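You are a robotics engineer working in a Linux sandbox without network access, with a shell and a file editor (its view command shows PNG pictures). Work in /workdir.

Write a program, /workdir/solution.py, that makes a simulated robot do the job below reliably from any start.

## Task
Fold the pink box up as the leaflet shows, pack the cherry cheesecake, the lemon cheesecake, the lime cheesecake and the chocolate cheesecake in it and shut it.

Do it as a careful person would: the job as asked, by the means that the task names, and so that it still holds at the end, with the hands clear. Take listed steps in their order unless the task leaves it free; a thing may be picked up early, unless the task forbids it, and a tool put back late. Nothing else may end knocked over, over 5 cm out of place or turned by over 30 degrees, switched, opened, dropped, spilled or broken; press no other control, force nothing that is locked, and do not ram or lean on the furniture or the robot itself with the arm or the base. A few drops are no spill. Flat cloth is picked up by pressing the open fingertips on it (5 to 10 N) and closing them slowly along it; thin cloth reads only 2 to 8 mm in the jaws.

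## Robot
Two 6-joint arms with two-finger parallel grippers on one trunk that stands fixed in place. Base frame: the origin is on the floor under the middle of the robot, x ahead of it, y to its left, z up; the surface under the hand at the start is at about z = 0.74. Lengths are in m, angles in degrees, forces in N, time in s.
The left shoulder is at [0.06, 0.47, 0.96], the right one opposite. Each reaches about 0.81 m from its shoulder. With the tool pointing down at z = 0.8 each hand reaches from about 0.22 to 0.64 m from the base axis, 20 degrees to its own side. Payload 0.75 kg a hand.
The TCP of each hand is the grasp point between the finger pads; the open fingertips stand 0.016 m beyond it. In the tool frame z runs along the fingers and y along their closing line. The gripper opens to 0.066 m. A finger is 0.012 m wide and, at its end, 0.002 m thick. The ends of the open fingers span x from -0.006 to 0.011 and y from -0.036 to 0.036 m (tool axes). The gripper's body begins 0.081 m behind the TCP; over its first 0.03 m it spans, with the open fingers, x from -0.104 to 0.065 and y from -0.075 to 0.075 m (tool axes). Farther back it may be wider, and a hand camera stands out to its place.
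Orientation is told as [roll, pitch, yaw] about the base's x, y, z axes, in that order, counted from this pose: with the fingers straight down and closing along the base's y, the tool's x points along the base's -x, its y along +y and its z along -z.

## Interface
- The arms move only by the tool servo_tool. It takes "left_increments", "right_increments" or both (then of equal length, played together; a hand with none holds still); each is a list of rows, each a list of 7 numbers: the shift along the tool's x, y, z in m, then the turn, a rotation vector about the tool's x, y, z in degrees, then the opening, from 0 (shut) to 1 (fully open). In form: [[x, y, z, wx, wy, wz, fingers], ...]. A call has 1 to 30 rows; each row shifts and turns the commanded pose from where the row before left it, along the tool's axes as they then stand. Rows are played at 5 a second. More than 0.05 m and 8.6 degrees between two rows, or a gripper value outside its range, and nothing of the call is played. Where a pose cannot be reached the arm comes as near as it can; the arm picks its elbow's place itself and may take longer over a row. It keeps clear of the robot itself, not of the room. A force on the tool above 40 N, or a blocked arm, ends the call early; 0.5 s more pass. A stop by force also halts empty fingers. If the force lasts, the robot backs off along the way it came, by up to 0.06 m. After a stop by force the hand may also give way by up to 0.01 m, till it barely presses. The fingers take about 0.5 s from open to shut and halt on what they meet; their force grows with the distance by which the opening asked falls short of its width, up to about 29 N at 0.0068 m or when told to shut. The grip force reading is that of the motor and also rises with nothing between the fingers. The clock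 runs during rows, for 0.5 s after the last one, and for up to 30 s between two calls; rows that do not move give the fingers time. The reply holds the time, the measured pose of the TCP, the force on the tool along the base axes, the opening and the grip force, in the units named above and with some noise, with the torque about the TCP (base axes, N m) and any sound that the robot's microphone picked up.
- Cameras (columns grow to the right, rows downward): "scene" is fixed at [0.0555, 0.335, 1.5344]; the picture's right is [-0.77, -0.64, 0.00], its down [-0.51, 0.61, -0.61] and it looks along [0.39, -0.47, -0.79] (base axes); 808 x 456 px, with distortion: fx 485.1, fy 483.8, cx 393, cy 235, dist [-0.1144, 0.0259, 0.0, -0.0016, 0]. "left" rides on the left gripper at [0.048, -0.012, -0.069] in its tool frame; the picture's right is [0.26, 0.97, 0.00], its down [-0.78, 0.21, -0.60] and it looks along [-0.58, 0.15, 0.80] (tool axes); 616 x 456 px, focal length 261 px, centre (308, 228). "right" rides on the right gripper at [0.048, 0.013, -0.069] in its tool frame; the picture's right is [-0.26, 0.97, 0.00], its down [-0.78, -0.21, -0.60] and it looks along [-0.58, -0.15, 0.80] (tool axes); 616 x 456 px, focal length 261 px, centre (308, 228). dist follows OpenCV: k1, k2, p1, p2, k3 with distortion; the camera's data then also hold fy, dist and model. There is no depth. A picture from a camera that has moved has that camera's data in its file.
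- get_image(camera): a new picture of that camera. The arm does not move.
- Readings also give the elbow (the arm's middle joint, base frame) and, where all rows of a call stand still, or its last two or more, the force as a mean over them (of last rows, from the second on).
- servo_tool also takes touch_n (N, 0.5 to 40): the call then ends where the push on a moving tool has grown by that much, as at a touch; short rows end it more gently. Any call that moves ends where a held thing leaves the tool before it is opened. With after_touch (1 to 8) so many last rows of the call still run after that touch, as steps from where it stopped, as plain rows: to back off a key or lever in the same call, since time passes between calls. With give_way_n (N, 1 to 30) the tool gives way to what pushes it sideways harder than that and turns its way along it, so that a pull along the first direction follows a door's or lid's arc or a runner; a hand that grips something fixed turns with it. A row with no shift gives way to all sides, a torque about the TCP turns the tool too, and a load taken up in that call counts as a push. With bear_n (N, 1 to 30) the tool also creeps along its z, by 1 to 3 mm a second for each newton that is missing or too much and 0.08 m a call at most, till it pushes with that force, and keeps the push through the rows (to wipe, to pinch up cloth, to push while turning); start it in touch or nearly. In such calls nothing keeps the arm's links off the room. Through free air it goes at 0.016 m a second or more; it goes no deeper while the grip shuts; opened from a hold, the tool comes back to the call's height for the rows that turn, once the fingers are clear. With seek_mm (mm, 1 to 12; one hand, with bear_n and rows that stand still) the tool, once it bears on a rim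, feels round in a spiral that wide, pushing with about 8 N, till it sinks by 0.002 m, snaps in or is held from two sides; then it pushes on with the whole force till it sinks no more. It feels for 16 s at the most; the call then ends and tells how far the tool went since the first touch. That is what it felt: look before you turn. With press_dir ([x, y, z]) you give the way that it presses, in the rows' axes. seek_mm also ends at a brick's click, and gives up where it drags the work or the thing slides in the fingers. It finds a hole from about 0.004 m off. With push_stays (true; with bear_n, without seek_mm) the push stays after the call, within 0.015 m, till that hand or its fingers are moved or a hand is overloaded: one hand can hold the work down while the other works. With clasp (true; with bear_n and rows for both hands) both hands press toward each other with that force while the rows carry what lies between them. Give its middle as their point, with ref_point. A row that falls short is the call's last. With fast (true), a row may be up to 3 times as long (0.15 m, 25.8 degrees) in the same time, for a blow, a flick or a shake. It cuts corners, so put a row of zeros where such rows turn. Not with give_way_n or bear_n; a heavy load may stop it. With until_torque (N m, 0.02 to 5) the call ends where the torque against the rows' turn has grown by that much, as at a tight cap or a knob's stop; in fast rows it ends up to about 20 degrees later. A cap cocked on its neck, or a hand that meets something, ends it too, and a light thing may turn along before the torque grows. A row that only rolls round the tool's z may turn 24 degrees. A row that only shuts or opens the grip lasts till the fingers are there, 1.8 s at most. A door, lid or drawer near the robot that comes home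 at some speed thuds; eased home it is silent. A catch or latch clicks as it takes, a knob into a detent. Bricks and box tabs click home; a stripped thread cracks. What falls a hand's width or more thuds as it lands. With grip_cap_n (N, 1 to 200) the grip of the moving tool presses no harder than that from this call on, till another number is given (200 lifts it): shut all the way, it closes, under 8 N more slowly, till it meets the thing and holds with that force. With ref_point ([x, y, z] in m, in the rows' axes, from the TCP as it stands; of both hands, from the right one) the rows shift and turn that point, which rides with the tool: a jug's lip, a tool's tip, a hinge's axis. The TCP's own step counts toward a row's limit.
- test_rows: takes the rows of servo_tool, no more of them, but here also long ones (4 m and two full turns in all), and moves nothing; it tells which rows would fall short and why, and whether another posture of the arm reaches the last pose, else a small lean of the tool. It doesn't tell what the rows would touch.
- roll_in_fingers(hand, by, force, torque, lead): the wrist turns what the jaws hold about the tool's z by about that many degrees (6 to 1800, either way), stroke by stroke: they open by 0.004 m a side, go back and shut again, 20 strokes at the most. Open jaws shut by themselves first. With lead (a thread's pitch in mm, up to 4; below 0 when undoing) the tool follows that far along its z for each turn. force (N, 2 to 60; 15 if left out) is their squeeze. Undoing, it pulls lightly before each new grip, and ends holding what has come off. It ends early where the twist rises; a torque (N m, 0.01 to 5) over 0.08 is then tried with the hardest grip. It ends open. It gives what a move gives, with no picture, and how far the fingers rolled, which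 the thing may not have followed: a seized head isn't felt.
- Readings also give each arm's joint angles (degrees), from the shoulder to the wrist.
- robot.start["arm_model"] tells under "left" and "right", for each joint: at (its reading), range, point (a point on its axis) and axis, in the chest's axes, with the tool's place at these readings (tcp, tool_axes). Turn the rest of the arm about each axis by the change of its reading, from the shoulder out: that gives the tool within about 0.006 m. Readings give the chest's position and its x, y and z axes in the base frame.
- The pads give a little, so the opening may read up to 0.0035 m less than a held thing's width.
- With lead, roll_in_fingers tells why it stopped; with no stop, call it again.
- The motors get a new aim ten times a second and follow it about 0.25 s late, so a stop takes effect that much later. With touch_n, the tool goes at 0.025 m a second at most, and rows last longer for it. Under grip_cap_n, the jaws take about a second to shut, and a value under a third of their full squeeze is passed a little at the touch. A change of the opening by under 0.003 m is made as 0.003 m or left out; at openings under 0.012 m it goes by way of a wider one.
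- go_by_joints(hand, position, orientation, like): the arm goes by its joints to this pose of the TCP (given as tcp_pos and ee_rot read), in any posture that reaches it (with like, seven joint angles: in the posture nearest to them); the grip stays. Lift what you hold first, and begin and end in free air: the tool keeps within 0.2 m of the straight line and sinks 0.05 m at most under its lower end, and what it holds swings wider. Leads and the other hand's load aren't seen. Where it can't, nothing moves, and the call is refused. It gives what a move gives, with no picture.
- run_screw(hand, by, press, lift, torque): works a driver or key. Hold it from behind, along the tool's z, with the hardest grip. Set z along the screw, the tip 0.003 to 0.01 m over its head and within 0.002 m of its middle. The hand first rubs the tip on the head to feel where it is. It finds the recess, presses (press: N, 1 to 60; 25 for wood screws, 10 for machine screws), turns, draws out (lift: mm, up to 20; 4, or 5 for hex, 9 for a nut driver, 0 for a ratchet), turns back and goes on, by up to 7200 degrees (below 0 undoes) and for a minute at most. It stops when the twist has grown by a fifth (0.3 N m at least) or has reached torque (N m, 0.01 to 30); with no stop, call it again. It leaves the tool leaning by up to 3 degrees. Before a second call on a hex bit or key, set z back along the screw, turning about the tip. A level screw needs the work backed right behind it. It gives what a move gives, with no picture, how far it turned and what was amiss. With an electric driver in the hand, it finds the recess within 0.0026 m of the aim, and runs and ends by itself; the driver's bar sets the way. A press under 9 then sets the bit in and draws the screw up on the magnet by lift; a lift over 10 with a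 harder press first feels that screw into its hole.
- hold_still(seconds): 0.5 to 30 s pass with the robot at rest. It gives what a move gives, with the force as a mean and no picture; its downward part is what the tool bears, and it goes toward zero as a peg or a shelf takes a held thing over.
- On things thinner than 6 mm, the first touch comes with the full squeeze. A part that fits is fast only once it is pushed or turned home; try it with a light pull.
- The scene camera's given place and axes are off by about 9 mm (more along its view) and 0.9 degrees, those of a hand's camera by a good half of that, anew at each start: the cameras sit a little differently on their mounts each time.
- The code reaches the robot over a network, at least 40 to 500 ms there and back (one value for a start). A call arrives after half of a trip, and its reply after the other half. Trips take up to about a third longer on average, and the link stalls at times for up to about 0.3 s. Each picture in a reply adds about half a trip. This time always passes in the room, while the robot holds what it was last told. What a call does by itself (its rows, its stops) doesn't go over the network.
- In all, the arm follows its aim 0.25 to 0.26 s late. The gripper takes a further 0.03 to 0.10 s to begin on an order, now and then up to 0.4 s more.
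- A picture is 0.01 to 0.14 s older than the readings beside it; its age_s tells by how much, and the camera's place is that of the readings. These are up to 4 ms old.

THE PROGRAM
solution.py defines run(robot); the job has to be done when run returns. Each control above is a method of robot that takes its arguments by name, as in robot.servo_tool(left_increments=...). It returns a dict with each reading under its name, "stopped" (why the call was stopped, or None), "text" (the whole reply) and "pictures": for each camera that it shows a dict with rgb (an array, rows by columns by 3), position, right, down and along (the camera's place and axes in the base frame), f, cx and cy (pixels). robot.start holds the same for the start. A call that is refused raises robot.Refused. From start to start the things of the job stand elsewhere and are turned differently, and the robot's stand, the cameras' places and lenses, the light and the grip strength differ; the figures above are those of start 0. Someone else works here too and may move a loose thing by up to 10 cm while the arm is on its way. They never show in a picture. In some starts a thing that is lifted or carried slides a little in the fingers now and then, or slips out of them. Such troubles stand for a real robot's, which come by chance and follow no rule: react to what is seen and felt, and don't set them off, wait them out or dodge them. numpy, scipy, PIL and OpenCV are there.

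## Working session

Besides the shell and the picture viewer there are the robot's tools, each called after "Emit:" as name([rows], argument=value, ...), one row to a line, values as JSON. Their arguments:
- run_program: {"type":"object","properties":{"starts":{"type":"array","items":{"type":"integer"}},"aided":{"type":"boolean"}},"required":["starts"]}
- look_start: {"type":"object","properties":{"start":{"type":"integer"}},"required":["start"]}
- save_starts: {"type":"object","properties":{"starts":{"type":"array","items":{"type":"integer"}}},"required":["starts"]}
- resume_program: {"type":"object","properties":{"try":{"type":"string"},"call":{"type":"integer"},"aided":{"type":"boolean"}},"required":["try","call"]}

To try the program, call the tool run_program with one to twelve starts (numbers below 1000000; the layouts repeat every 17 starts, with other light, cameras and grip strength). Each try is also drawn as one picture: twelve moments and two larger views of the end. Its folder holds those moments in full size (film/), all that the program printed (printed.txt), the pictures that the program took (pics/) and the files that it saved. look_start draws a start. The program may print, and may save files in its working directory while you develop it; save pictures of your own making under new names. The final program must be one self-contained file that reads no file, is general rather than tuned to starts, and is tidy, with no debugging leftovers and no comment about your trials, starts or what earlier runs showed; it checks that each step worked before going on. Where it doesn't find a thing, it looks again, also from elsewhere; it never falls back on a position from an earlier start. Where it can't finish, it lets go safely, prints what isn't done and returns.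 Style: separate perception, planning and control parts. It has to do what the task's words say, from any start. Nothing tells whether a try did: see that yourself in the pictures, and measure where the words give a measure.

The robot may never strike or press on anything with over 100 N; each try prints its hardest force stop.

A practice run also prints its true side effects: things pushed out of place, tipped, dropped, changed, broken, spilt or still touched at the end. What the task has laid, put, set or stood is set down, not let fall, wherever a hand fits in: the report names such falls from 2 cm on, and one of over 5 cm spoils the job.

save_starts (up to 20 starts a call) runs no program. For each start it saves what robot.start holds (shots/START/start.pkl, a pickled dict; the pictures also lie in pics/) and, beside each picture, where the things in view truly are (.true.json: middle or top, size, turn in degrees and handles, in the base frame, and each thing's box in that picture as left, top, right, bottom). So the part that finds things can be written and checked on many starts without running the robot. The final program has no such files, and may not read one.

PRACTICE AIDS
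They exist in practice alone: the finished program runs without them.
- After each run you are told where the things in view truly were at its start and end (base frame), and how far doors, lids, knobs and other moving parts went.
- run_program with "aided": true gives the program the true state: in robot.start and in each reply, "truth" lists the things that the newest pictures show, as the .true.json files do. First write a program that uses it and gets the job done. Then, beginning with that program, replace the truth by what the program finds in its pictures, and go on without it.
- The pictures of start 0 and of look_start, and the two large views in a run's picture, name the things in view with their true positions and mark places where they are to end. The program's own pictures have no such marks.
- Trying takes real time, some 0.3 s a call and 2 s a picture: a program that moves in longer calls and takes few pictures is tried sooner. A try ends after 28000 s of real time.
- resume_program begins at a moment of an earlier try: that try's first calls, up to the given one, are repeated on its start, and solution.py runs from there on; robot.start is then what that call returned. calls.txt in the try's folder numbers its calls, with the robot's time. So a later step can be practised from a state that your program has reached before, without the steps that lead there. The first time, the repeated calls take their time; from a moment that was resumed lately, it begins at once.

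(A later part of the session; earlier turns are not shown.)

Emit:
run_program(starts=[510,511,513,514,515,517,521,522,524,526])

```text
start 510: the program ran to its end; ended at 1311 s after 507 calls; force stops 0; side effects: none; picture: runs/089_start510/film.png
truly, at the start (base frame, m): pink box middle [0.458, -0.188, 0.741], turned 162.0 degrees; cherry cheesecake middle [0.305, 0.167, 0.762], turned -110.0 degrees; pink box inside top [0.457, -0.19, 0.743], turned 162.0 degrees; lemon cheesecake middle [0.381, 0.141, 0.762], turned -60.0 degrees; lime cheesecake middle [0.456, 0.114, 0.762], turned -10.0 degrees; chocolate cheesecake middle [0.532, 0.087, 0.762], turned 40.0 degrees; cake board middle [0.418, 0.127, 0.745], turned -110.0 degrees; pink box right back ear middle [0.325, -0.253, 0.741], turned to 0.0 degrees (shut 90.0, open 0.0); pink box right side middle [0.357, -0.155, 0.741], turned to -0.0 degrees (shut 90.0, open 0.0); pink box back wall middle [0.425, -0.287, 0.741], turned to -0.0 degrees (shut 90.0, open 0.0); pink box right lid wing middle [0.302, -0.353, 0.741], turned to 0.0 degrees (shut 90.0, open 0.0); pink box right front ear middle [0.39, -0.055, 0.741], turned to -0.0 degrees (shut 90.0, open 0.0); pink box lid middle [0.394, -0.38, 0.741], turned to 0.0 degrees (shut 90.0, open 0.0); pink box front wall middle [0.491, -0.09, 0.741], turned to -0.0 degrees (shut 90.0, open 0.0); pink box left back ear middle [0.526, -0.319, 0.741], turned to 0.0 degrees (shut 90.0, open 0.0); pink box left side middle [0.559, -0.221, 0.741], turned to -0.0 degrees (shut 90.0, open 0.0)
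truly, at the end (base frame, m): cake board middle [0.418, 0.127, 0.745], turned -110.0 degrees; pink box wall top middle [0.323, -0.022, 0.791], turned to 89.1 degrees (shut 90.0, open 0.0); pink box front wall middle [0.322, -0.018, 0.766], turned to 89.4 degrees (shut 90.0, open 0.0); pink box inner wall middle [0.323, -0.025, 0.766], turned to 90.5 degrees (shut 90.0, open 0.0); pink box lid flap middle [0.323, -0.03, 0.771], turned to 86.8 degrees (shut 90.0, open 0.0); pink box back wall middle [0.336, -0.177, 0.766], turned to 87.4 degrees (shut 90.0, open 0.0); pink box lid middle [0.33, -0.105, 0.791], turned to 92.4 degrees (shut 90.0, open 0.0); pink box left lid wing middle [0.405, -0.095, 0.772], turned to 93.0 degrees (shut 90.0, open 0.0); pink box left side middle [0.411, -0.091, 0.766], turned to 89.2 degrees (shut 90.0, open 0.0); box leaflet middle [0.7, -0.257, 0.873], turned -95.0 degrees; pink box right lid wing middle [0.254, -0.108, 0.772], turned to 92.6 degrees (shut 90.0, open 0.0); pink box right side middle [0.248, -0.104, 0.766], turned to 89.2 degrees (shut 90.0, open 0.0); cheesecloth middle [0.697, 0.195, 0.761], its own corners [[0.671, 0.182, 0.742], [0.653, 0.29, 0.765], [0.716, 0.219, 0.806], [0.768, 0.074, 0.741]], 23% lying open
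truly, parts that move: pink box right back ear turns from 90 (shut) to 0 (open) degrees: 0 at the start, -6.9 to 154.9 on the way, 89.4 at the end; pink box right side turns from 90 (shut) to 0 (open) degrees: -0 at the start, -0 to 137.9 on the way, 89.2 at the end; pink box back wall turns from 90 (shut) to 0 (open) degrees: -0 at the start, -2 to 90.5 on the way, 87.4 at the end; pink box right lid wing turns from 90 (shut) to 0 (open) degrees: 0 at the start, 0 to 155.3 on the way, 92.6 at the end; pink box right front ear turns from 90 (shut) to 0 (open) degrees: -0 at the start, -7 to 152.3 on the way, 89.6 at the end; pink box lid turns from 90 (shut) to 0 (open) degrees: 0 at the start, -1.7 to 92.4 on the way, 92.4 at the end; pink box front wall turns from 90 (shut) to 0 (open) degrees: -0 at the start, -2.6 to 90.9 on the way, 89.4 at the end; pink box left back ear turns from 90 (shut) to 0 (open) degrees: 0 at the start, -6.3 to 153.1 on the way, 89.4 at the end
The box is folded, packed and shut.

start 511: the program ran to its end; ended at 1235 s after 469 calls; force stops 0; side effects: none; picture: runs/089_start511/film.png
truly, at the start (base frame, m): pink box middle [0.435, -0.234, 0.741], turned 168.0 degrees; cherry cheesecake middle [0.36, 0.087, 0.762], turned -92.0 degrees; pink box inside top [0.435, -0.236, 0.743], turned 168.0 degrees; lemon cheesecake middle [0.44, 0.085, 0.762], turned -42.0 degrees; lime cheesecake middle [0.52, 0.082, 0.762], turned 8.0 degrees; chocolate cheesecake middle [0.6, 0.079, 0.762], turned 58.0 degrees; pink box back wall middle [0.414, -0.336, 0.741], turned to -0.0 degrees (shut 90.0, open 0.0); pink box right back ear middle [0.31, -0.313, 0.741], turned to 0.0 degrees (shut 90.0, open 0.0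); pink box right side middle [0.331, -0.212, 0.741], turned to -0.0 degrees (shut 90.0, open 0.0); pink box left back ear middle [0.518, -0.357, 0.741], turned to 0.0 degrees (shut 90.0, open 0.0); pink box left side middle [0.539, -0.256, 0.741], turned to -0.0 degrees (shut 90.0, open 0.0); pink box lid middle [0.394, -0.432, 0.741], turned to 0.0 degrees (shut 90.0, open 0.0); pink box right lid wing middle [0.299, -0.416, 0.741], turned to 0.0 degrees (shut 90.0, open 0.0); pink box front wall middle [0.456, -0.132, 0.741], turned to -0.0 degrees (shut 90.0, open 0.0); pink box right front ear middle [0.353, -0.11, 0.741], turned to -0.0 degrees (shut 90.0, open 0.0); pink box left lid wing middle [0.487, -0.455, 0.741], turned to 0.0 degrees (shut 90.0, open 0.0)
truly, at the end (base frame, m): cake board middle [0.481, 0.084, 0.745], turned -92.0 degrees; pink box wall top middle [0.33, -0.023, 0.791], turned to 86.8 degrees (shut 90.0, open 0.0); pink box front wall middle [0.33, -0.019, 0.766], turned to 89.5 degrees (shut 90.0, open 0.0); pink box inner wall middle [0.33, -0.026, 0.767], turned to 93.7 degrees (shut 90.0, open 0.0); pink box back wall middle [0.337, -0.179, 0.766], turned to 87.6 degrees (shut 90.0, open 0.0); pink box lid middle [0.333, -0.106, 0.787], turned to 94.9 degrees (shut 90.0, open 0.0); pink box left side middle [0.415, -0.095, 0.766], turned to 89.7 degrees (shut 90.0, open 0.0); pink box right side middle [0.252, -0.102, 0.766], turned to 89.7 degrees (shut 90.0, open 0.0); box leaflet middle [0.757, -0.297, 0.873], turned -96.0 degrees; cheesecloth middle [0.747, 0.145, 0.761], its own corners [[0.721, 0.132, 0.742], [0.703, 0.24, 0.765], [0.767, 0.168, 0.806], [0.818, 0.024, 0.741]], 23% lying open
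truly, parts that move: pink box back wall turns from 90 (shut) to 0 (open) degrees: -0 at the start, -2 to 90.5 on the way, 87.6 at the end; pink box right back ear turns from 90 (shut) to 0 (open) degrees: 0 at the start, -14.5 to 153 on the way, 89.4 at the end; pink box right side turns from 90 (shut) to 0 (open) degrees: -0 at the start, -0 to 141.5 on the way, 89.7 at the end; pink box left back ear turns from 90 (shut) to 0 (open) degrees: 0 at the start, -1.9 to 152.7 on the way, 89.4 at the end; pink box left side turns from 90 (shut) to 0 (open) degrees: -0 at the start, -0 to 135.3 on the way, 89.7 at the end; pink box lid turns from 90 (shut) to 0 (open) degrees: 0 at the start, -1.7 to 95 on the way, 94.9 at the end; pink box right lid wing turns from 90 (shut) to 0 (open) degrees: 0 at the start, 0 to 155.6 on the way, 92.2 at the end; pink box front wall turns from 90 (shut) to 0 (open) degrees: -0 at the start, -0.6 to 90.6 on the way, 89.5 at the end
pack the lemon cheesecake: the cake is not where it was seen
The box is folded, packed and shut.

start 513: the program ran to its end; ended at 1356 s after 514 calls; force stops 0; side effects: none; picture: runs/089_start513/film.png
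truly, at the start (base frame, m): pink box middle [0.395, -0.093, 0.741], turned -165.0 degrees; cherry cheesecake middle [0.547, 0.123, 0.762], turned 76.0 degrees; pink box inside top [0.396, -0.094, 0.743], turned -165.0 degrees; lemon cheesecake middle [0.469, 0.143, 0.762], turned 126.0 degrees; lime cheesecake middle [0.391, 0.162, 0.762], turned 176.0 degrees; chocolate cheesecake middle [0.314, 0.181, 0.762], turned -134.0 degrees; cake board middle [0.43, 0.152, 0.745], turned 76.0 degrees; pink box inner wall middle [0.354, 0.061, 0.741], turned to 0.0 degrees (shut 90.0, open 0.0); pink box right side middle [0.293, -0.12, 0.741], turned to -0.0 degrees (shut 90.0, open 0.0); pink box left front ear middle [0.471, 0.036, 0.741], turned to -0.0 degrees (shut 90.0, open 0.0); pink box right front ear middle [0.266, -0.019, 0.741], turned to -0.0 degrees (shut 90.0, open 0.0); pink box wall top middle [0.362, 0.035, 0.741], turned to -0.0 degrees (shut 90.0, open 0.0); pink box front wall middle [0.369, 0.008, 0.741], turned to -0.0 degrees (shut 90.0, open 0.0); cheesecloth middle [0.697, 0.195, 0.761], its own corners [[0.671, 0.182, 0.742], [0.653, 0.29, 0.765], [0.717, 0.218, 0.806], [0.768, 0.074, 0.741]], 23% lying open; pink box right back ear middle [0.32, -0.22, 0.741], turned to 0.0 degrees (shut 90.0, open 0.0); pink box back wall middle [0.422, -0.193, 0.741], turned to -0.0 degrees (shut 90.0, open 0.0)
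truly, at the end (base frame, m): cake board middle [0.43, 0.152, 0.745], turned 76.0 degrees; pink box wall top middle [0.326, -0.015, 0.791], turned to 87.1 degrees (shut 90.0, open 0.0); pink box front wall middle [0.326, -0.011, 0.766], turned to 89.5 degrees (shut 90.0, open 0.0); pink box lid flap middle [0.327, -0.022, 0.773], turned to 86.4 degrees (shut 90.0, open 0.0); pink box inner wall middle [0.327, -0.018, 0.767], turned to 93.4 degrees (shut 90.0, open 0.0); pink box back wall middle [0.336, -0.17, 0.766], turned to 87.4 degrees (shut 90.0, open 0.0); pink box lid middle [0.332, -0.098, 0.792], turned to 91.8 degrees (shut 90.0, open 0.0); pink box left side middle [0.413, -0.085, 0.766], turned to 89.1 degrees (shut 90.0, open 0.0); pink box right lid wing middle [0.255, -0.099, 0.773], turned to 91.9 degrees (shut 90.0, open 0.0); pink box right side middle [0.249, -0.095, 0.766], turned to 89.2 degrees (shut 90.0, open 0.0); cheesecloth middle [0.697, 0.195, 0.761], its own corners [[0.671, 0.182, 0.742], [0.653, 0.29, 0.765], [0.717, 0.218, 0.806], [0.768, 0.074, 0.741]], 23% lying open; box leaflet middle [0.751, -0.185, 0.873], turned -82.0 degrees
truly, parts that move: pink box inner wall turns from 90 (shut) to 0 (open) degrees: 0 at the start, 0 to 124.4 on the way, 93.4 at the end; pink box right side turns from 90 (shut) to 0 (open) degrees: -0 at the start, -0 to 140 on the way, 89.2 at the end; pink box left front ear turns from 90 (shut) to 0 (open) degrees: -0 at the start, -2.8 to 146.9 on the way, 89.6 at the end; pink box right front ear turns from 90 (shut) to 0 (open) degrees: -0 at the start, -11.4 to 151.2 on the way, 89.6 at the end; pink box wall top turns from 90 (shut) to 0 (open) degrees: -0 at the start, -0.3 to 87.1 on the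 way, 87.1 at the end; pink box front wall turns from 90 (shut) to 0 (open) degrees: -0 at the start, -1.8 to 90.7 on the way, 89.5 at the end; pink box right back ear turns from 90 (shut) to 0 (open) degrees: 0 at the start, -11.4 to 153.3 on the way, 89.4 at the end; pink box back wall turns from 90 (shut) to 0 (open) degrees: -0 at the start, -2.2 to 90.5 on the way, 87.4 at the end
pack the lime cheesecake: the cake is not where it was seen
The box is folded, packed and shut.

start 514: the program ran to its end; ended at 1265 s after 504 calls; force stops 0; side effects: none; picture: runs/089_start514/film.png
truly, at the start (base frame, m): pink box middle [0.416, -0.178, 0.741], turned -168.0 degrees; cherry cheesecake middle [0.618, 0.057, 0.762], turned 82.0 degrees; pink box inside top [0.417, -0.18, 0.743], turned -168.0 degrees; lemon cheesecake middle [0.539, 0.069, 0.762], turned 132.0 degrees; lime cheesecake middle [0.459, 0.08, 0.762], turned -178.0 degrees; chocolate cheesecake middle [0.38, 0.091, 0.762], turned -128.0 degrees; pink box right side middle [0.313, -0.2, 0.741], turned to -0.0 degrees (shut 90.0, open 0.0); pink box right back ear middle [0.334, -0.301, 0.741], turned to 0.0 degrees (shut 90.0, open 0.0); pink box back wall middle [0.438, -0.279, 0.741], turned to -0.0 degrees (shut 90.0, open 0.0); pink box right front ear middle [0.291, -0.097, 0.741], turned to -0.0 degrees (shut 90.0, open 0.0); pink box front wall middle [0.395, -0.076, 0.741], turned to -0.0 degrees (shut 90.0, open 0.0); pink box wall top middle [0.389, -0.049, 0.741], turned to -0.0 degrees (shut 90.0, open 0.0); pink box left side middle [0.52, -0.156, 0.741], turned to -0.0 degrees (shut 90.0, open 0.0); pink box right lid wing middle [0.365, -0.399,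 0.741], turned to 0.0 degrees (shut 90.0, open 0.0); pink box left back ear middle [0.542, -0.257, 0.741], turned to 0.0 degrees (shut 90.0, open 0.0); pink box lid middle [0.459, -0.376, 0.741], turned to 0.0 degrees (shut 90.0, open 0.0)
truly, at the end (base frame, m): pink box wall top middle [0.325, -0.017, 0.791], turned to 86.1 degrees (shut 90.0, open 0.0); cake board middle [0.499, 0.073, 0.745], turned 82.0 degrees; pink box front wall middle [0.325, -0.014, 0.766], turned to 89.5 degrees (shut 90.0, open 0.0); pink box lid flap middle [0.326, -0.025, 0.772], turned to 86.4 degrees (shut 90.0, open 0.0); pink box inner wall middle [0.325, -0.021, 0.767], turned to 94.4 degrees (shut 90.0, open 0.0); pink box back wall middle [0.336, -0.173, 0.766], turned to 87.4 degrees (shut 90.0, open 0.0); pink box lid middle [0.331, -0.1, 0.791], turned to 91.8 degrees (shut 90.0, open 0.0); pink box left side middle [0.412, -0.088, 0.766], turned to 89.7 degrees (shut 90.0, open 0.0); pink box right side middle [0.249, -0.099, 0.766], turned to 89.4 degrees (shut 90.0, open 0.0); box leaflet middle [0.72, -0.347, 0.873], turned -103.0 degrees; cheesecloth middle [0.747, 0.146, 0.761], its own corners [[0.721, 0.132, 0.742], [0.703, 0.241, 0.765], [0.766, 0.169, 0.806], [0.818, 0.024, 0.741]], 23% lying open
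truly, parts that move: pink box right side turns from 90 (shut) to 0 (open) degrees: -0 at the start, -0 to 138.5 on the way, 89.4 at the end; pink box right back ear turns from 90 (shut) to 0 (open) degrees: 0 at the start, -8.1 to 154 on the way, 89.4 at the end; pink box back wall turns from 90 (shut) to 0 (open) degrees: -0 at the start, -2.7 to 90.5 on the way, 87.4 at the end; pink box right front ear turns from 90 (shut) to 0 (open) degrees: -0 at the start, -8.1 to 150.9 on the way, 89.6 at the end; pink box front wall turns from 90 (shut) to 0 (open) degrees: -0 at the start, -2.3 to 90.6 on the way, 89.5 at the end; pink box wall top turns from 90 (shut) to 0 (open) degrees: -0 at the start, -0.5 to 86.2 on the way, 86.1 at the end; pink box left side turns from 90 (shut) to 0 (open) degrees: -0 at the start, -0 to 144.9 on the way, 89.7 at the end; pink box right lid wing turns from 90 (shut) to 0 (open) degrees: 0 at the start, -0.5 to 155.8 on the way, 92.8 at the end
The box is folded, packed and shut.

start 515: the program ran to its end; ended at 1465 s after 551 calls; force stops 0; side effects: none; picture: runs/089_start515/film.png
truly, at the start (base frame, m): pink box middle [0.499, -0.268, 0.742], turned -176.0 degrees; cherry cheesecake middle [0.295, 0.059, 0.762], turned -99.0 degrees; pink box inside top [0.5, -0.27, 0.743], turned -176.0 degrees; lemon cheesecake middle [0.374, 0.046, 0.762], turned -49.0 degrees; lime cheesecake middle [0.453, 0.034, 0.762], turned 1.0 degrees; chocolate cheesecake middle [0.532, 0.021, 0.762], turned 51.0 degrees; pink box right side middle [0.394, -0.276, 0.742], turned to -0.0 degrees (shut 90.0, open 0.0); pink box right front ear middle [0.386, -0.172, 0.742], turned to -0.0 degrees (shut 90.0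, open 0.0); pink box front wall middle [0.492, -0.165, 0.742], turned to -0.0 degrees (shut 90.0, open 0.0); cake board middle [0.413, 0.04, 0.745], turned -99.0 degrees; pink box wall top middle [0.489, -0.137, 0.741], turned to 0.0 degrees (shut 90.0, open 0.0); pink box right back ear middle [0.402, -0.379, 0.741], turned to 0.0 degrees (shut 90.0, open 0.0); pink box inner wall middle [0.487, -0.109, 0.741], turned to 0.0 degrees (shut 90.0, open 0.0); pink box back wall middle [0.507, -0.372, 0.742], turned to 0.0 degrees (shut 90.0, open 0.0); pink box left side middle [0.605, -0.26, 0.742], turned to -0.0 degrees (shut 90.0, open 0.0); pink box left front ear middle [0.597, -0.156, 0.742], turned to -0.0 degrees (shut 90.0, open 0.0)
truly, at the end (base frame, m): pink box middle [0.312, -0.11, 0.741], turned -177.0 degrees; cake board middle [0.413, 0.04, 0.745], turned -99.0 degrees; pink box wall top middle [0.308, -0.034, 0.791], turned to 86.6 degrees (shut 90.0, open 0.0); pink box front wall middle [0.307, -0.031, 0.766], turned to 89.5 degrees (shut 90.0, open 0.0); pink box inner wall middle [0.308, -0.037, 0.767], turned to 93.9 degrees (shut 90.0, open 0.0); pink box lid flap middle [0.308, -0.042, 0.771], turned to 85.9 degrees (shut 90.0, open 0.0); pink box back wall middle [0.317, -0.19, 0.766], turned to 87.4 degrees (shut 90.0, open 0.0); pink box lid middle [0.313, -0.117, 0.791], turned to 92.4 degrees (shut 90.0, open 0.0); pink box left side middle [0.394, -0.105, 0.766], turned to 89.8 degrees (shut 90.0, open 0.0); pink box right lid wing middle [0.236, -0.119, 0.772], turned to 92.3 degrees (shut 90.0, open 0.0); pink box right side middle [0.231, -0.115, 0.766], turned to 89.4 degrees (shut 90.0, open 0.0); box leaflet middle [0.742,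 -0.254, 0.873], turned -95.0 degrees; cheesecloth middle [0.697, 0.095, 0.761], its own corners [[0.671, 0.082, 0.742], [0.653, 0.19, 0.765], [0.717, 0.118, 0.806], [0.768, -0.026, 0.741]], 23% lying open
truly, parts that move: pink box right side turns from 90 (shut) to 0 (open) degrees: -0 at the start, -0 to 138.4 on the way, 89.4 at the end; pink box right front ear turns from 90 (shut) to 0 (open) degrees: -0 at the start, -8 to 150.6 on the way, 89.6 at the end; pink box front wall turns from 90 (shut) to 0 (open) degrees: -0 at the start, -2.1 to 90.6 on the way, 89.5 at the end; pink box wall top turns from 90 (shut) to 0 (open) degrees: 0 at the start, -0.4 to 87 on the way, 86.6 at the end; pink box right back ear turns from 90 (shut) to 0 (open) degrees: 0 at the start, -8 to 154.5 on the way, 89.4 at the end; pink box inner wall turns from 90 (shut) to 0 (open) degrees: 0 at the start, 0 to 135.8 on the way, 93.9 at the end; pink box back wall turns from 90 (shut) to 0 (open) degrees: 0 at the start, -2 to 90.5 on the way, 87.4 at the end; pink box left side turns from 90 (shut) to 0 (open) degrees: -0 at the start, -0 to 143.9 on the way, 89.8 at the end
The box is folded, packed and shut.

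start 517: the program ran to its end; ended at 1253 s after 500 calls; force stops 0; side effects: none; picture: runs/089_start517/film.png
truly, at the start (base frame, m): pink box middle [0.418, -0.184, 0.741], turned 168.0 degrees; cherry cheesecake middle [0.28, 0.096, 0.762], turned -80.0 degrees; pink box inside top [0.418, -0.186, 0.743], turned 168.0 degrees; lemon cheesecake middle [0.359, 0.109, 0.762], turned -30.0 degrees; lime cheesecake middle [0.438, 0.123, 0.762], turned 20.0 degrees; chocolate cheesecake middle [0.517, 0.136, 0.762], turned 70.0 degrees; cake board middle [0.398, 0.116, 0.745], turned -80.0 degrees; pink box right side middle [0.315, -0.162, 0.741], turned to -0.0 degrees (shut 90.0, open 0.0); pink box right front ear middle [0.337, -0.059, 0.741], turned to -0.0 degrees (shut 90.0, open 0.0); pink box right back ear middle [0.293, -0.263, 0.741], turned to 0.0 degrees (shut 90.0, open 0.0); pink box inner wall middle [0.452, -0.029, 0.741], turned to 0.0 degrees (shut 90.0, open 0.0); pink box front wall middle [0.44, -0.083, 0.741], turned to -0.0 degrees (shut 90.0, open 0.0); pink box wall top middle [0.446, -0.056, 0.741], turned to -0.0 degrees (shut 90.0, open 0.0); pink box back wall middle [0.396, -0.286, 0.741], turned to -0.0 degrees (shut 90.0, open 0.0); pink box right lid wing middle [0.281, -0.365, 0.741], turned to 0.0 degrees (shut 90.0, open 0.0); pink box left side middle [0.522, -0.207, 0.741], turned to -0.0 degrees (shut 90.0, open 0.0)
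truly, at the end (base frame, m): cake board middle [0.398, 0.116, 0.745], turned -80.0 degrees; pink box wall top middle [0.32, -0.018, 0.791], turned to 86.0 degrees (shut 90.0, open 0.0); pink box front wall middle [0.32, -0.014, 0.766], turned to 89.5 degrees (shut 90.0, open 0.0); pink box lid flap middle [0.321, -0.026, 0.772], turned to 86.4 degrees (shut 90.0, open 0.0); pink box inner wall middle [0.321, -0.021, 0.767], turned to 94.5 degrees (shut 90.0, open 0.0); pink box back wall middle [0.329, -0.174, 0.766], turned to 87.4 degrees (shut 90.0, open 0.0); pink box lid middle [0.325, -0.101, 0.791], turned to 91.9 degrees (shut 90.0, open 0.0); pink box left side middle [0.406, -0.089, 0.766], turned to 89.2 degrees (shut 90.0, open 0.0); pink box right side middle [0.243, -0.098, 0.766], turned to 89.1 degrees (shut 90.0, open 0.0); box leaflet middle [0.702, -0.244, 0.873], turned -111.0 degrees; cheesecloth middle [0.697, 0.195, 0.761], its own corners [[0.671, 0.182, 0.742], [0.653, 0.29, 0.765], [0.717, 0.218, 0.806], [0.768, 0.074, 0.741]], 23% lying open
truly, parts that move: pink box right side turns from 90 (shut) to 0 (open) degrees: -0 at the start, -0 to 137.1 on the way, 89.1 at the end; pink box right front ear turns from 90 (shut) to 0 (open) degrees: -0 at the start, -5.2 to 151.8 on the way, 89.6 at the end; pink box right back ear turns from 90 (shut) to 0 (open) degrees: 0 at the start, -5.2 to 153.6 on the way, 89.4 at the end; pink box inner wall turns from 90 (shut) to 0 (open) degrees: 0 at the start, 0 to 135.5 on the way, 94.5 at the end; pink box front wall turns from 90 (shut) to 0 (open) degrees: -0 at the start, -1.9 to 90.6 on the way, 89.5 at the end; pink box wall top turns from 90 (shut) to 0 (open) degrees: -0 at the start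, -0.4 to 86.3 on the way, 86 at the end; pink box back wall turns from 90 (shut) to 0 (open) degrees: -0 at the start, -1.8 to 90.5 on the way, 87.4 at the end; pink box right lid wing turns from 90 (shut) to 0 (open) degrees: 0 at the start, -0.3 to 156.2 on the way, 93 at the end
The box is folded, packed and shut.

start 521: the program ran to its end; ended at 1138 s after 476 calls; force stops 0; side effects: none; picture: runs/089_start521/film.png
truly, at the start (base frame, m): pink box middle [0.373, -0.142, 0.741], turned -179.0 degrees; cherry cheesecake middle [0.301, 0.18, 0.762], turned -97.0 degrees; pink box inside top [0.373, -0.144, 0.743], turned -179.0 degrees; lemon cheesecake middle [0.381, 0.171, 0.762], turned -47.0 degrees; lime cheesecake middle [0.46, 0.161, 0.762], turned 3.0 degrees; chocolate cheesecake middle [0.539, 0.152, 0.762], turned 53.0 degrees; cake board middle [0.42, 0.166, 0.745], turned -97.0 degrees; pink box right side middle [0.267, -0.145, 0.741], turned to -0.0 degrees (shut 90.0, open 0.0); pink box front wall middle [0.37, -0.039, 0.741], turned to -0.0 degrees (shut 90.0, open 0.0); pink box inner wall middle [0.369, 0.017, 0.741], turned to 0.0 degrees (shut 90.0, open 0.0); pink box right front ear middle [0.264, -0.04, 0.741], turned to -0.0 degrees (shut 90.0, open 0.0); pink box back wall middle [0.376, -0.246, 0.741], turned to -0.0 degrees (shut 90.0, open 0.0); pink box wall top middle [0.37, -0.011, 0.741], turned to -0.0 degrees (shut 90.0, open 0.0); pink box right back ear middle [0.27, -0.248, 0.741], turned to 0.0 degrees (shut 90.0, open 0.0); pink box left side middle [0.479, -0.14, 0.741], turned to -0.0 degrees (shut 90.0, open 0.0); pink box left front ear middle [0.476, -0.035, 0.741], turned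 to -0.0 degrees (shut 90.0, open 0.0)
truly, at the end (base frame, m): cake board middle [0.42, 0.166, 0.745], turned -97.0 degrees; pink box wall top middle [0.325, -0.017, 0.791], turned to 87.3 degrees (shut 90.0, open 0.0); pink box front wall middle [0.325, -0.014, 0.766], turned to 89.5 degrees (shut 90.0, open 0.0); pink box inner wall middle [0.325, -0.02, 0.767], turned to 93.2 degrees (shut 90.0, open 0.0); pink box lid flap middle [0.325, -0.025, 0.771], turned to 85.9 degrees (shut 90.0, open 0.0); pink box back wall middle [0.331, -0.173, 0.766], turned to 87.4 degrees (shut 90.0, open 0.0); pink box lid middle [0.329, -0.1, 0.791], turned to 92.4 degrees (shut 90.0, open 0.0); pink box left side middle [0.41, -0.09, 0.766], turned to 89.2 degrees (shut 90.0, open 0.0); pink box right lid wing middle [0.252, -0.1, 0.772], turned to 91.8 degrees (shut 90.0, open 0.0); pink box right side middle [0.246, -0.096, 0.766], turned to 89.2 degrees (shut 90.0, open 0.0); cheesecloth middle [0.697, 0.195, 0.761], its own corners [[0.671, 0.182, 0.742], [0.653, 0.29, 0.765], [0.717, 0.218, 0.806], [0.768, 0.074, 0.741]], 23% lying open; box leaflet middle [0.712, -0.181, 0.873], turned -82.0 degrees
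truly, parts that move: pink box right side turns from 90 (shut) to 0 (open) degrees: -0 at the start, -0 to 136.8 on the way, 89.2 at the end; pink box front wall turns from 90 (shut) to 0 (open) degrees: -0 at the start, -1.9 to 90.6 on the way, 89.5 at the end; pink box inner wall turns from 90 (shut) to 0 (open) degrees: 0 at the start, 0 to 134.4 on the way, 93.2 at the end; pink box right front ear turns from 90 (shut) to 0 (open) degrees: -0 at the start, -4.7 to 150.3 on the way, 89.6 at the end; pink box back wall turns from 90 (shut) to 0 (open) degrees: -0 at the start, -1.9 to 90.5 on the way, 87.4 at the end; pink box wall top turns from 90 (shut) to 0 (open) degrees: -0 at the start, -1.3 to 87.3 on the way, 87.3 at the end; pink box right back ear turns from 90 (shut) to 0 (open) degrees: 0 at the start, -4.7 to 155 on the way, 89.4 at the end; pink box left side turns from 90 (shut) to 0 (open) degrees: -0 at the start, -0 to 136 on the way, 89.2 at the end
raise the front wall: the finger missed the card's edge
The box is folded, packed and shut.

start 522: the program ran to its end; ended at 1206 s after 450 calls; force stops 0; side effects: none; picture: runs/089_start522/film.png
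truly, at the start (base frame, m): pink box middle [0.522, -0.201, 0.741], turned 168.0 degrees; cherry cheesecake middle [0.381, 0.143, 0.762], turned -97.0 degrees; pink box inside top [0.521, -0.203, 0.743], turned 168.0 degrees; lemon cheesecake middle [0.46, 0.134, 0.762], turned -47.0 degrees; lime cheesecake middle [0.54, 0.125, 0.762], turned 3.0 degrees; chocolate cheesecake middle [0.619, 0.116, 0.762], turned 53.0 degrees; pink box right side middle [0.418, -0.18, 0.741], turned to -0.0 degrees (shut 90.0, open 0.0); pink box right back ear middle [0.397, -0.281, 0.741], turned to 0.0 degrees (shut 90.0, open 0.0); pink box right front ear middle [0.439, -0.077, 0.741], turned to -0.0 degrees (shut 90.0, open 0.0); pink box back wall middle [0.501, -0.303, 0.741], turned to -0.0 degrees (shut 90.0, open 0.0); pink box front wall middle [0.543, -0.1, 0.741], turned to -0.0 degrees (shut 90.0, open 0.0); pink box right lid wing middle [0.387, -0.383, 0.741], turned to 0.0 degrees (shut 90.0, open 0.0); pink box wall top middle [0.548, -0.072, 0.741], turned to -0.0 degrees (shut 90.0, open 0.0); pink box inner wall middle [0.554, -0.045, 0.741], turned to 0.0 degrees (shut 90.0, open 0.0); cake board middle [0.5, 0.13, 0.745], turned -97.0 degrees; pink box lid middle [0.481, -0.399, 0.741], turned to 0.0 degrees (shut 90.0, open 0.0)
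truly, at the end (base frame, m): cake board middle [0.5, 0.13, 0.745], turned -97.0 degrees; pink box wall top middle [0.322, -0.019, 0.791], turned to 86.9 degrees (shut 90.0, open 0.0); pink box front wall middle [0.321, -0.016, 0.766], turned to 89.5 degrees (shut 90.0, open 0.0); pink box lid flap middle [0.322, -0.027, 0.772], turned to 86.4 degrees (shut 90.0, open 0.0); pink box inner wall middle [0.322, -0.022, 0.767], turned to 93.6 degrees (shut 90.0, open 0.0); pink box back wall middle [0.331, -0.175, 0.766], turned to 87.4 degrees (shut 90.0, open 0.0); pink box lid middle [0.327, -0.102, 0.791], turned to 91.8 degrees (shut 90.0, open 0.0); pink box left side middle [0.408, -0.09, 0.766], turned to 89.2 degrees (shut 90.0, open 0.0); pink box right lid wing middle [0.251, -0.103, 0.773], turned to 93.1 degrees (shut 90.0, open 0.0); pink box right side middle [0.244, -0.1, 0.766], turned to 89.2 degrees (shut 90.0, open 0.0)
truly, parts that move: pink box right side turns from 90 (shut) to 0 (open) degrees: -0 at the start, -0 to 140.8 on the way, 89.2 at the end; pink box right back ear turns from 90 (shut) to 0 (open) degrees: 0 at the start, -13 to 154.4 on the way, 89.4 at the end; pink box right front ear turns from 90 (shut) to 0 (open) degrees: -0 at the start, -13 to 150.8 on the way, 89.6 at the end; pink box back wall turns from 90 (shut) to 0 (open) degrees: -0 at the start, -2.4 to 90.5 on the way, 87.4 at the end; pink box front wall turns from 90 (shut) to 0 (open) degrees: -0 at the start, -0.3 to 90.7 on the way, 89.5 at the end; pink box right lid wing turns from 90 (shut) to 0 (open) degrees: 0 at the start, -0.1 to 156.4 on the way, 93.1 at the end; pink box wall top turns from 90 (shut) to 0 (open) degrees: -0 at the start, -0.3 to 86.9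 on the way, 86.9 at the end; pink box inner wall turns from 90 (shut) to 0 (open) degrees: 0 at the start, 0 to 121.9 on the way, 93.6 at the end
The box is folded, packed and shut.

start 524: the program ran to its end; ended at 1146 s after 454 calls; force stops 0; side effects: none; picture: runs/089_start524/film.png
truly, at the start (base frame, m): pink box middle [0.36, -0.215, 0.741], turned 167.0 degrees; cherry cheesecake middle [0.533, -0.002, 0.762], turned 63.0 degrees; pink box inside top [0.359, -0.216, 0.743], turned 167.0 degrees; lemon cheesecake middle [0.461, 0.034, 0.762], turned 113.0 degrees; lime cheesecake middle [0.39, 0.07, 0.762], turned 163.0 degrees; chocolate cheesecake middle [0.318, 0.105, 0.762], turned -147.0 degrees; cake board middle [0.425, 0.052, 0.745], turned 63.0 degrees; pink box inner wall middle [0.397, -0.06, 0.741], turned to 0.0 degrees (shut 90.0, open 0.0); pink box back wall middle [0.336, -0.316, 0.741], turned to -0.0 degrees (shut 90.0, open 0.0); pink box right side middle [0.257, -0.19, 0.741], turned to -0.0 degrees (shut 90.0, open 0.0); pink box left side middle [0.463, -0.239, 0.741], turned to -0.0 degrees (shut 90.0, open 0.0); pink box front wall middle [0.384, -0.114, 0.741], turned to -0.0 degrees (shut 90.0, open 0.0); pink box wall top middle [0.39, -0.087, 0.741], turned to -0.0 degrees (shut 90.0, open 0.0); pink box right back ear middle [0.233, -0.29, 0.741], turned to 0.0 degrees (shut 90.0, open 0.0); pink box left back ear middle [0.439, -0.34, 0.741], turned to 0.0 degrees (shut 90.0, open 0.0); pink box right front ear middle [0.281, -0.088, 0.741], turned to -0.0 degrees (shut 90.0, open 0.0)
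truly, at the end (base frame, m): cake board middle [0.425, 0.052, 0.745], turned 63.0 degrees; pink box wall top middle [0.318, -0.017, 0.791], turned to 85.9 degrees (shut 90.0, open 0.0); pink box front wall middle [0.318, -0.014, 0.766], turned to 89.5 degrees (shut 90.0, open 0.0); pink box inner wall middle [0.318, -0.02, 0.767], turned to 94.6 degrees (shut 90.0, open 0.0); pink box lid flap middle [0.318, -0.025, 0.772], turned to 86.2 degrees (shut 90.0, open 0.0); pink box back wall middle [0.325, -0.173, 0.766], turned to 87.4 degrees (shut 90.0, open 0.0); pink box lid middle [0.322, -0.1, 0.791], turned to 92.1 degrees (shut 90.0, open 0.0); pink box left side middle [0.403, -0.089, 0.766], turned to 90.5 degrees (shut 90.0, open 0.0); box leaflet middle [0.686, -0.302, 0.873], turned -98.0 degrees; pink box right lid wing middle [0.246, -0.1, 0.772], turned to 92.1 degrees (shut 90.0, open 0.0); pink box right side middle [0.24, -0.097, 0.766], turned to 90.4 degrees (shut 90.0, open 0.0); cheesecloth middle [0.697, 0.095, 0.761], its own corners [[0.671, 0.082, 0.742], [0.653, 0.19, 0.765], [0.716, 0.119, 0.806], [0.768, -0.026, 0.741]], 23% lying open
truly, parts that move: pink box inner wall turns from 90 (shut) to 0 (open) degrees: 0 at the start, 0 to 132.8 on the way, 94.6 at the end; pink box back wall turns from 90 (shut) to 0 (open) degrees: -0 at the start, -2 to 90.5 on the way, 87.4 at the end; pink box right side turns from 90 (shut) to 0 (open) degrees: -0 at the start, -0 to 139 on the way, 90.4 at the end; pink box left side turns from 90 (shut) to 0 (open) degrees: -0 at the start, -0 to 140.2 on the way, 90.5 at the end; pink box front wall turns from 90 (shut) to 0 (open) degrees: -0 at the start, -0.6 to 90.7 on the way, 89.5 at the end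; pink box wall top turns from 90 (shut) to 0 (open) degrees: -0 at the start, -0.3 to 86.1 on the way, 85.9 at the end; pink box right back ear turns from 90 (shut) to 0 (open) degrees: 0 at the start, -9.3 to 153.8 on the way, 89.5 at the end; pink box left back ear turns from 90 (shut) to 0 (open) degrees: 0 at the start, -11.7 to 154.5 on the way, 89.5 at the end
The box is folded, packed and shut.

start 526: the program ran to its end; ended at 1276 s after 491 calls; force stops 0; side effects: none; picture: runs/089_start526/film.png
truly, at the start (base frame, m): pink box middle [0.397, -0.145, 0.741], turned -174.0 degrees; cherry cheesecake middle [0.29, 0.126, 0.762], turned -87.0 degrees; pink box inside top [0.397, -0.146, 0.743], turned -174.0 degrees; lemon cheesecake middle [0.37, 0.13, 0.762], turned -37.0 degrees; lime cheesecake middle [0.45, 0.133, 0.762], turned 13.0 degrees; chocolate cheesecake middle [0.529, 0.137, 0.762], turned 63.0 degrees; pink box right side middle [0.292, -0.156, 0.741], turned to -0.0 degrees (shut 90.0, open 0.0); pink box right front ear middle [0.281, -0.051, 0.741], turned to -0.0 degrees (shut 90.0, open 0.0); pink box front wall middle [0.386, -0.041, 0.741], turned to -0.0 degrees (shut 90.0, open 0.0); pink box wall top middle [0.383, -0.014, 0.741], turned to -0.0 degrees (shut 90.0, open 0.0); pink box inner wall middle [0.38, 0.014, 0.741], turned to 0.0 degrees (shut 90.0, open 0.0); pink box right back ear middle [0.303, -0.258, 0.741], turned to 0.0 degrees (shut 90.0, open 0.0); pink box back wall middle [0.408, -0.248, 0.741], turned to -0.0 degrees (shut 90.0, open 0.0); pink box left side middle [0.503, -0.133, 0.741], turned to -0.0 degrees (shut 90.0, open 0.0); pink box left front ear middle [0.491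, -0.029, 0.741], turned to -0.0 degrees (shut 90.0, open 0.0); pink box left back ear middle [0.513, -0.236, 0.741], turned to 0.0 degrees (shut 90.0, open 0.0)
truly, at the end (base frame, m): cake board middle [0.41, 0.132, 0.745], turned -87.0 degrees; pink box wall top middle [0.317, -0.015, 0.791], turned to 85.6 degrees (shut 90.0, open 0.0); pink box front wall middle [0.317, -0.012, 0.766], turned to 89.5 degrees (shut 90.0, open 0.0); pink box lid flap middle [0.318, -0.023, 0.773], turned to 86.6 degrees (shut 90.0, open 0.0); pink box inner wall middle [0.318, -0.019, 0.767], turned to 94.9 degrees (shut 90.0, open 0.0); pink box back wall middle [0.329, -0.171, 0.766], turned to 87.4 degrees (shut 90.0, open 0.0); pink box lid middle [0.324, -0.098, 0.792], turned to 91.7 degrees (shut 90.0, open 0.0); pink box left side middle [0.405, -0.085, 0.766], turned to 89.1 degrees (shut 90.0, open 0.0); pink box right lid wing middle [0.248, -0.101, 0.773], turned to 93.1 degrees (shut 90.0, open 0.0); pink box right side middle [0.242, -0.097, 0.766], turned to 89.1 degrees (shut 90.0, open 0.0); box leaflet middle [0.694, -0.194, 0.873], turned -105.0 degrees; cheesecloth middle [0.697, 0.195, 0.761], its own corners [[0.671, 0.182, 0.742], [0.653, 0.29, 0.765], [0.717, 0.218, 0.806], [0.768, 0.074, 0.741]], 23% lying open
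truly, parts that move: pink box right side turns from 90 (shut) to 0 (open) degrees: -0 at the start, -0 to 137.1 on the way, 89.1 at the end; pink box right front ear turns from 90 (shut) to 0 (open) degrees: -0 at the start, -5.2 to 152.1 on the way, 89.6 at the end; pink box front wall turns from 90 (shut) to 0 (open) degrees: -0 at the start, -1.2 to 90.6 on the way, 89.5 at the end; pink box wall top turns from 90 (shut) to 0 (open) degrees: -0 at the start, -0.3 to 85.8 on the way, 85.6 at the end; pink box inner wall turns from 90 (shut) to 0 (open) degrees: 0 at the start, -0.1 to 126.5 on the way, 94.9 at the end; pink box right back ear turns from 90 (shut) to 0 (open) degrees: 0 at the start, -5.2 to 154.2 on the way, 89.4 at the end; pink box back wall turns from 90 (shut) to 0 (open) degrees: -0 at the start, -2.3 to 90.5 on the way, 87.4 at the end; pink box left side turns from 90 (shut) to 0 (open) degrees: -0 at the start, -0 to 135.7 on the way, 89.1 at the end
The box is folded, packed and shut.
```

```bash
cd /workdir/tmp; cat ends.py; python3 ends.py 089; for d in ../runs/089_*; do echo $d; cat $d/printed.txt; done
```

```text
"""ends.py RUN -> m1.png: the picture with the most cakes in the box late in each try, and the last picture"""
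import sys,glob,cv2,numpy as np
ims=[]
for d in sorted(glob.glob('/workdir/runs/%s_start*'%sys.argv[1])):
    fs=sorted(glob.glob(d+'/pics/*.png'),key=lambda f:int(f.split('/')[-1].split('_')[0]));left=[f for f in fs if 'left' in f]
    def greens(f):
        h=cv2.cvtColor(cv2.imread(f),cv2.COLOR_BGR2HSV);return ((h[...,0]>26)&(h[...,0]<50)&(h[...,1]>110)&(h[...,2]>50)).sum()
    late=[f for f in left if greens(f)>150][-3:]
    for f in (late[0],late[1],left[-1]):
        o=cv2.resize(cv2.imread(f),(308,228));cv2.putText(o,d[-3:]+' '+f.split('/')[-1][:-4],(5,18),0,.5,(255,255,255),2);ims.append(o)
while len(ims)%6:ims.append(ims[0]*0)
cv2.imwrite('m1.png',np.vstack([np.hstack(ims[i:i+6]) for i in range(0,len(ims),6)]))
../runs/089_start510
The box is folded, packed and shut.
../runs/089_start511
pack the lemon cheesecake: the cake is not where it was seen
The box is folded, packed and shut.
../runs/089_start513
pack the lime cheesecake: the cake is not where it was seen
The box is folded, packed and shut.
../runs/089_start514
The box is folded, packed and shut.
../runs/089_start515
The box is folded, packed and shut.
../runs/089_start517
The box is folded, packed and shut.
../runs/089_start521
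raise the front wall: the finger missed the card's edge
The box is folded, packed and shut.
../runs/089_start522
The box is folded, packed and shut.
../runs/089_start524
The box is folded, packed and shut.
../runs/089_start526
The box is folded, packed and shut.
```

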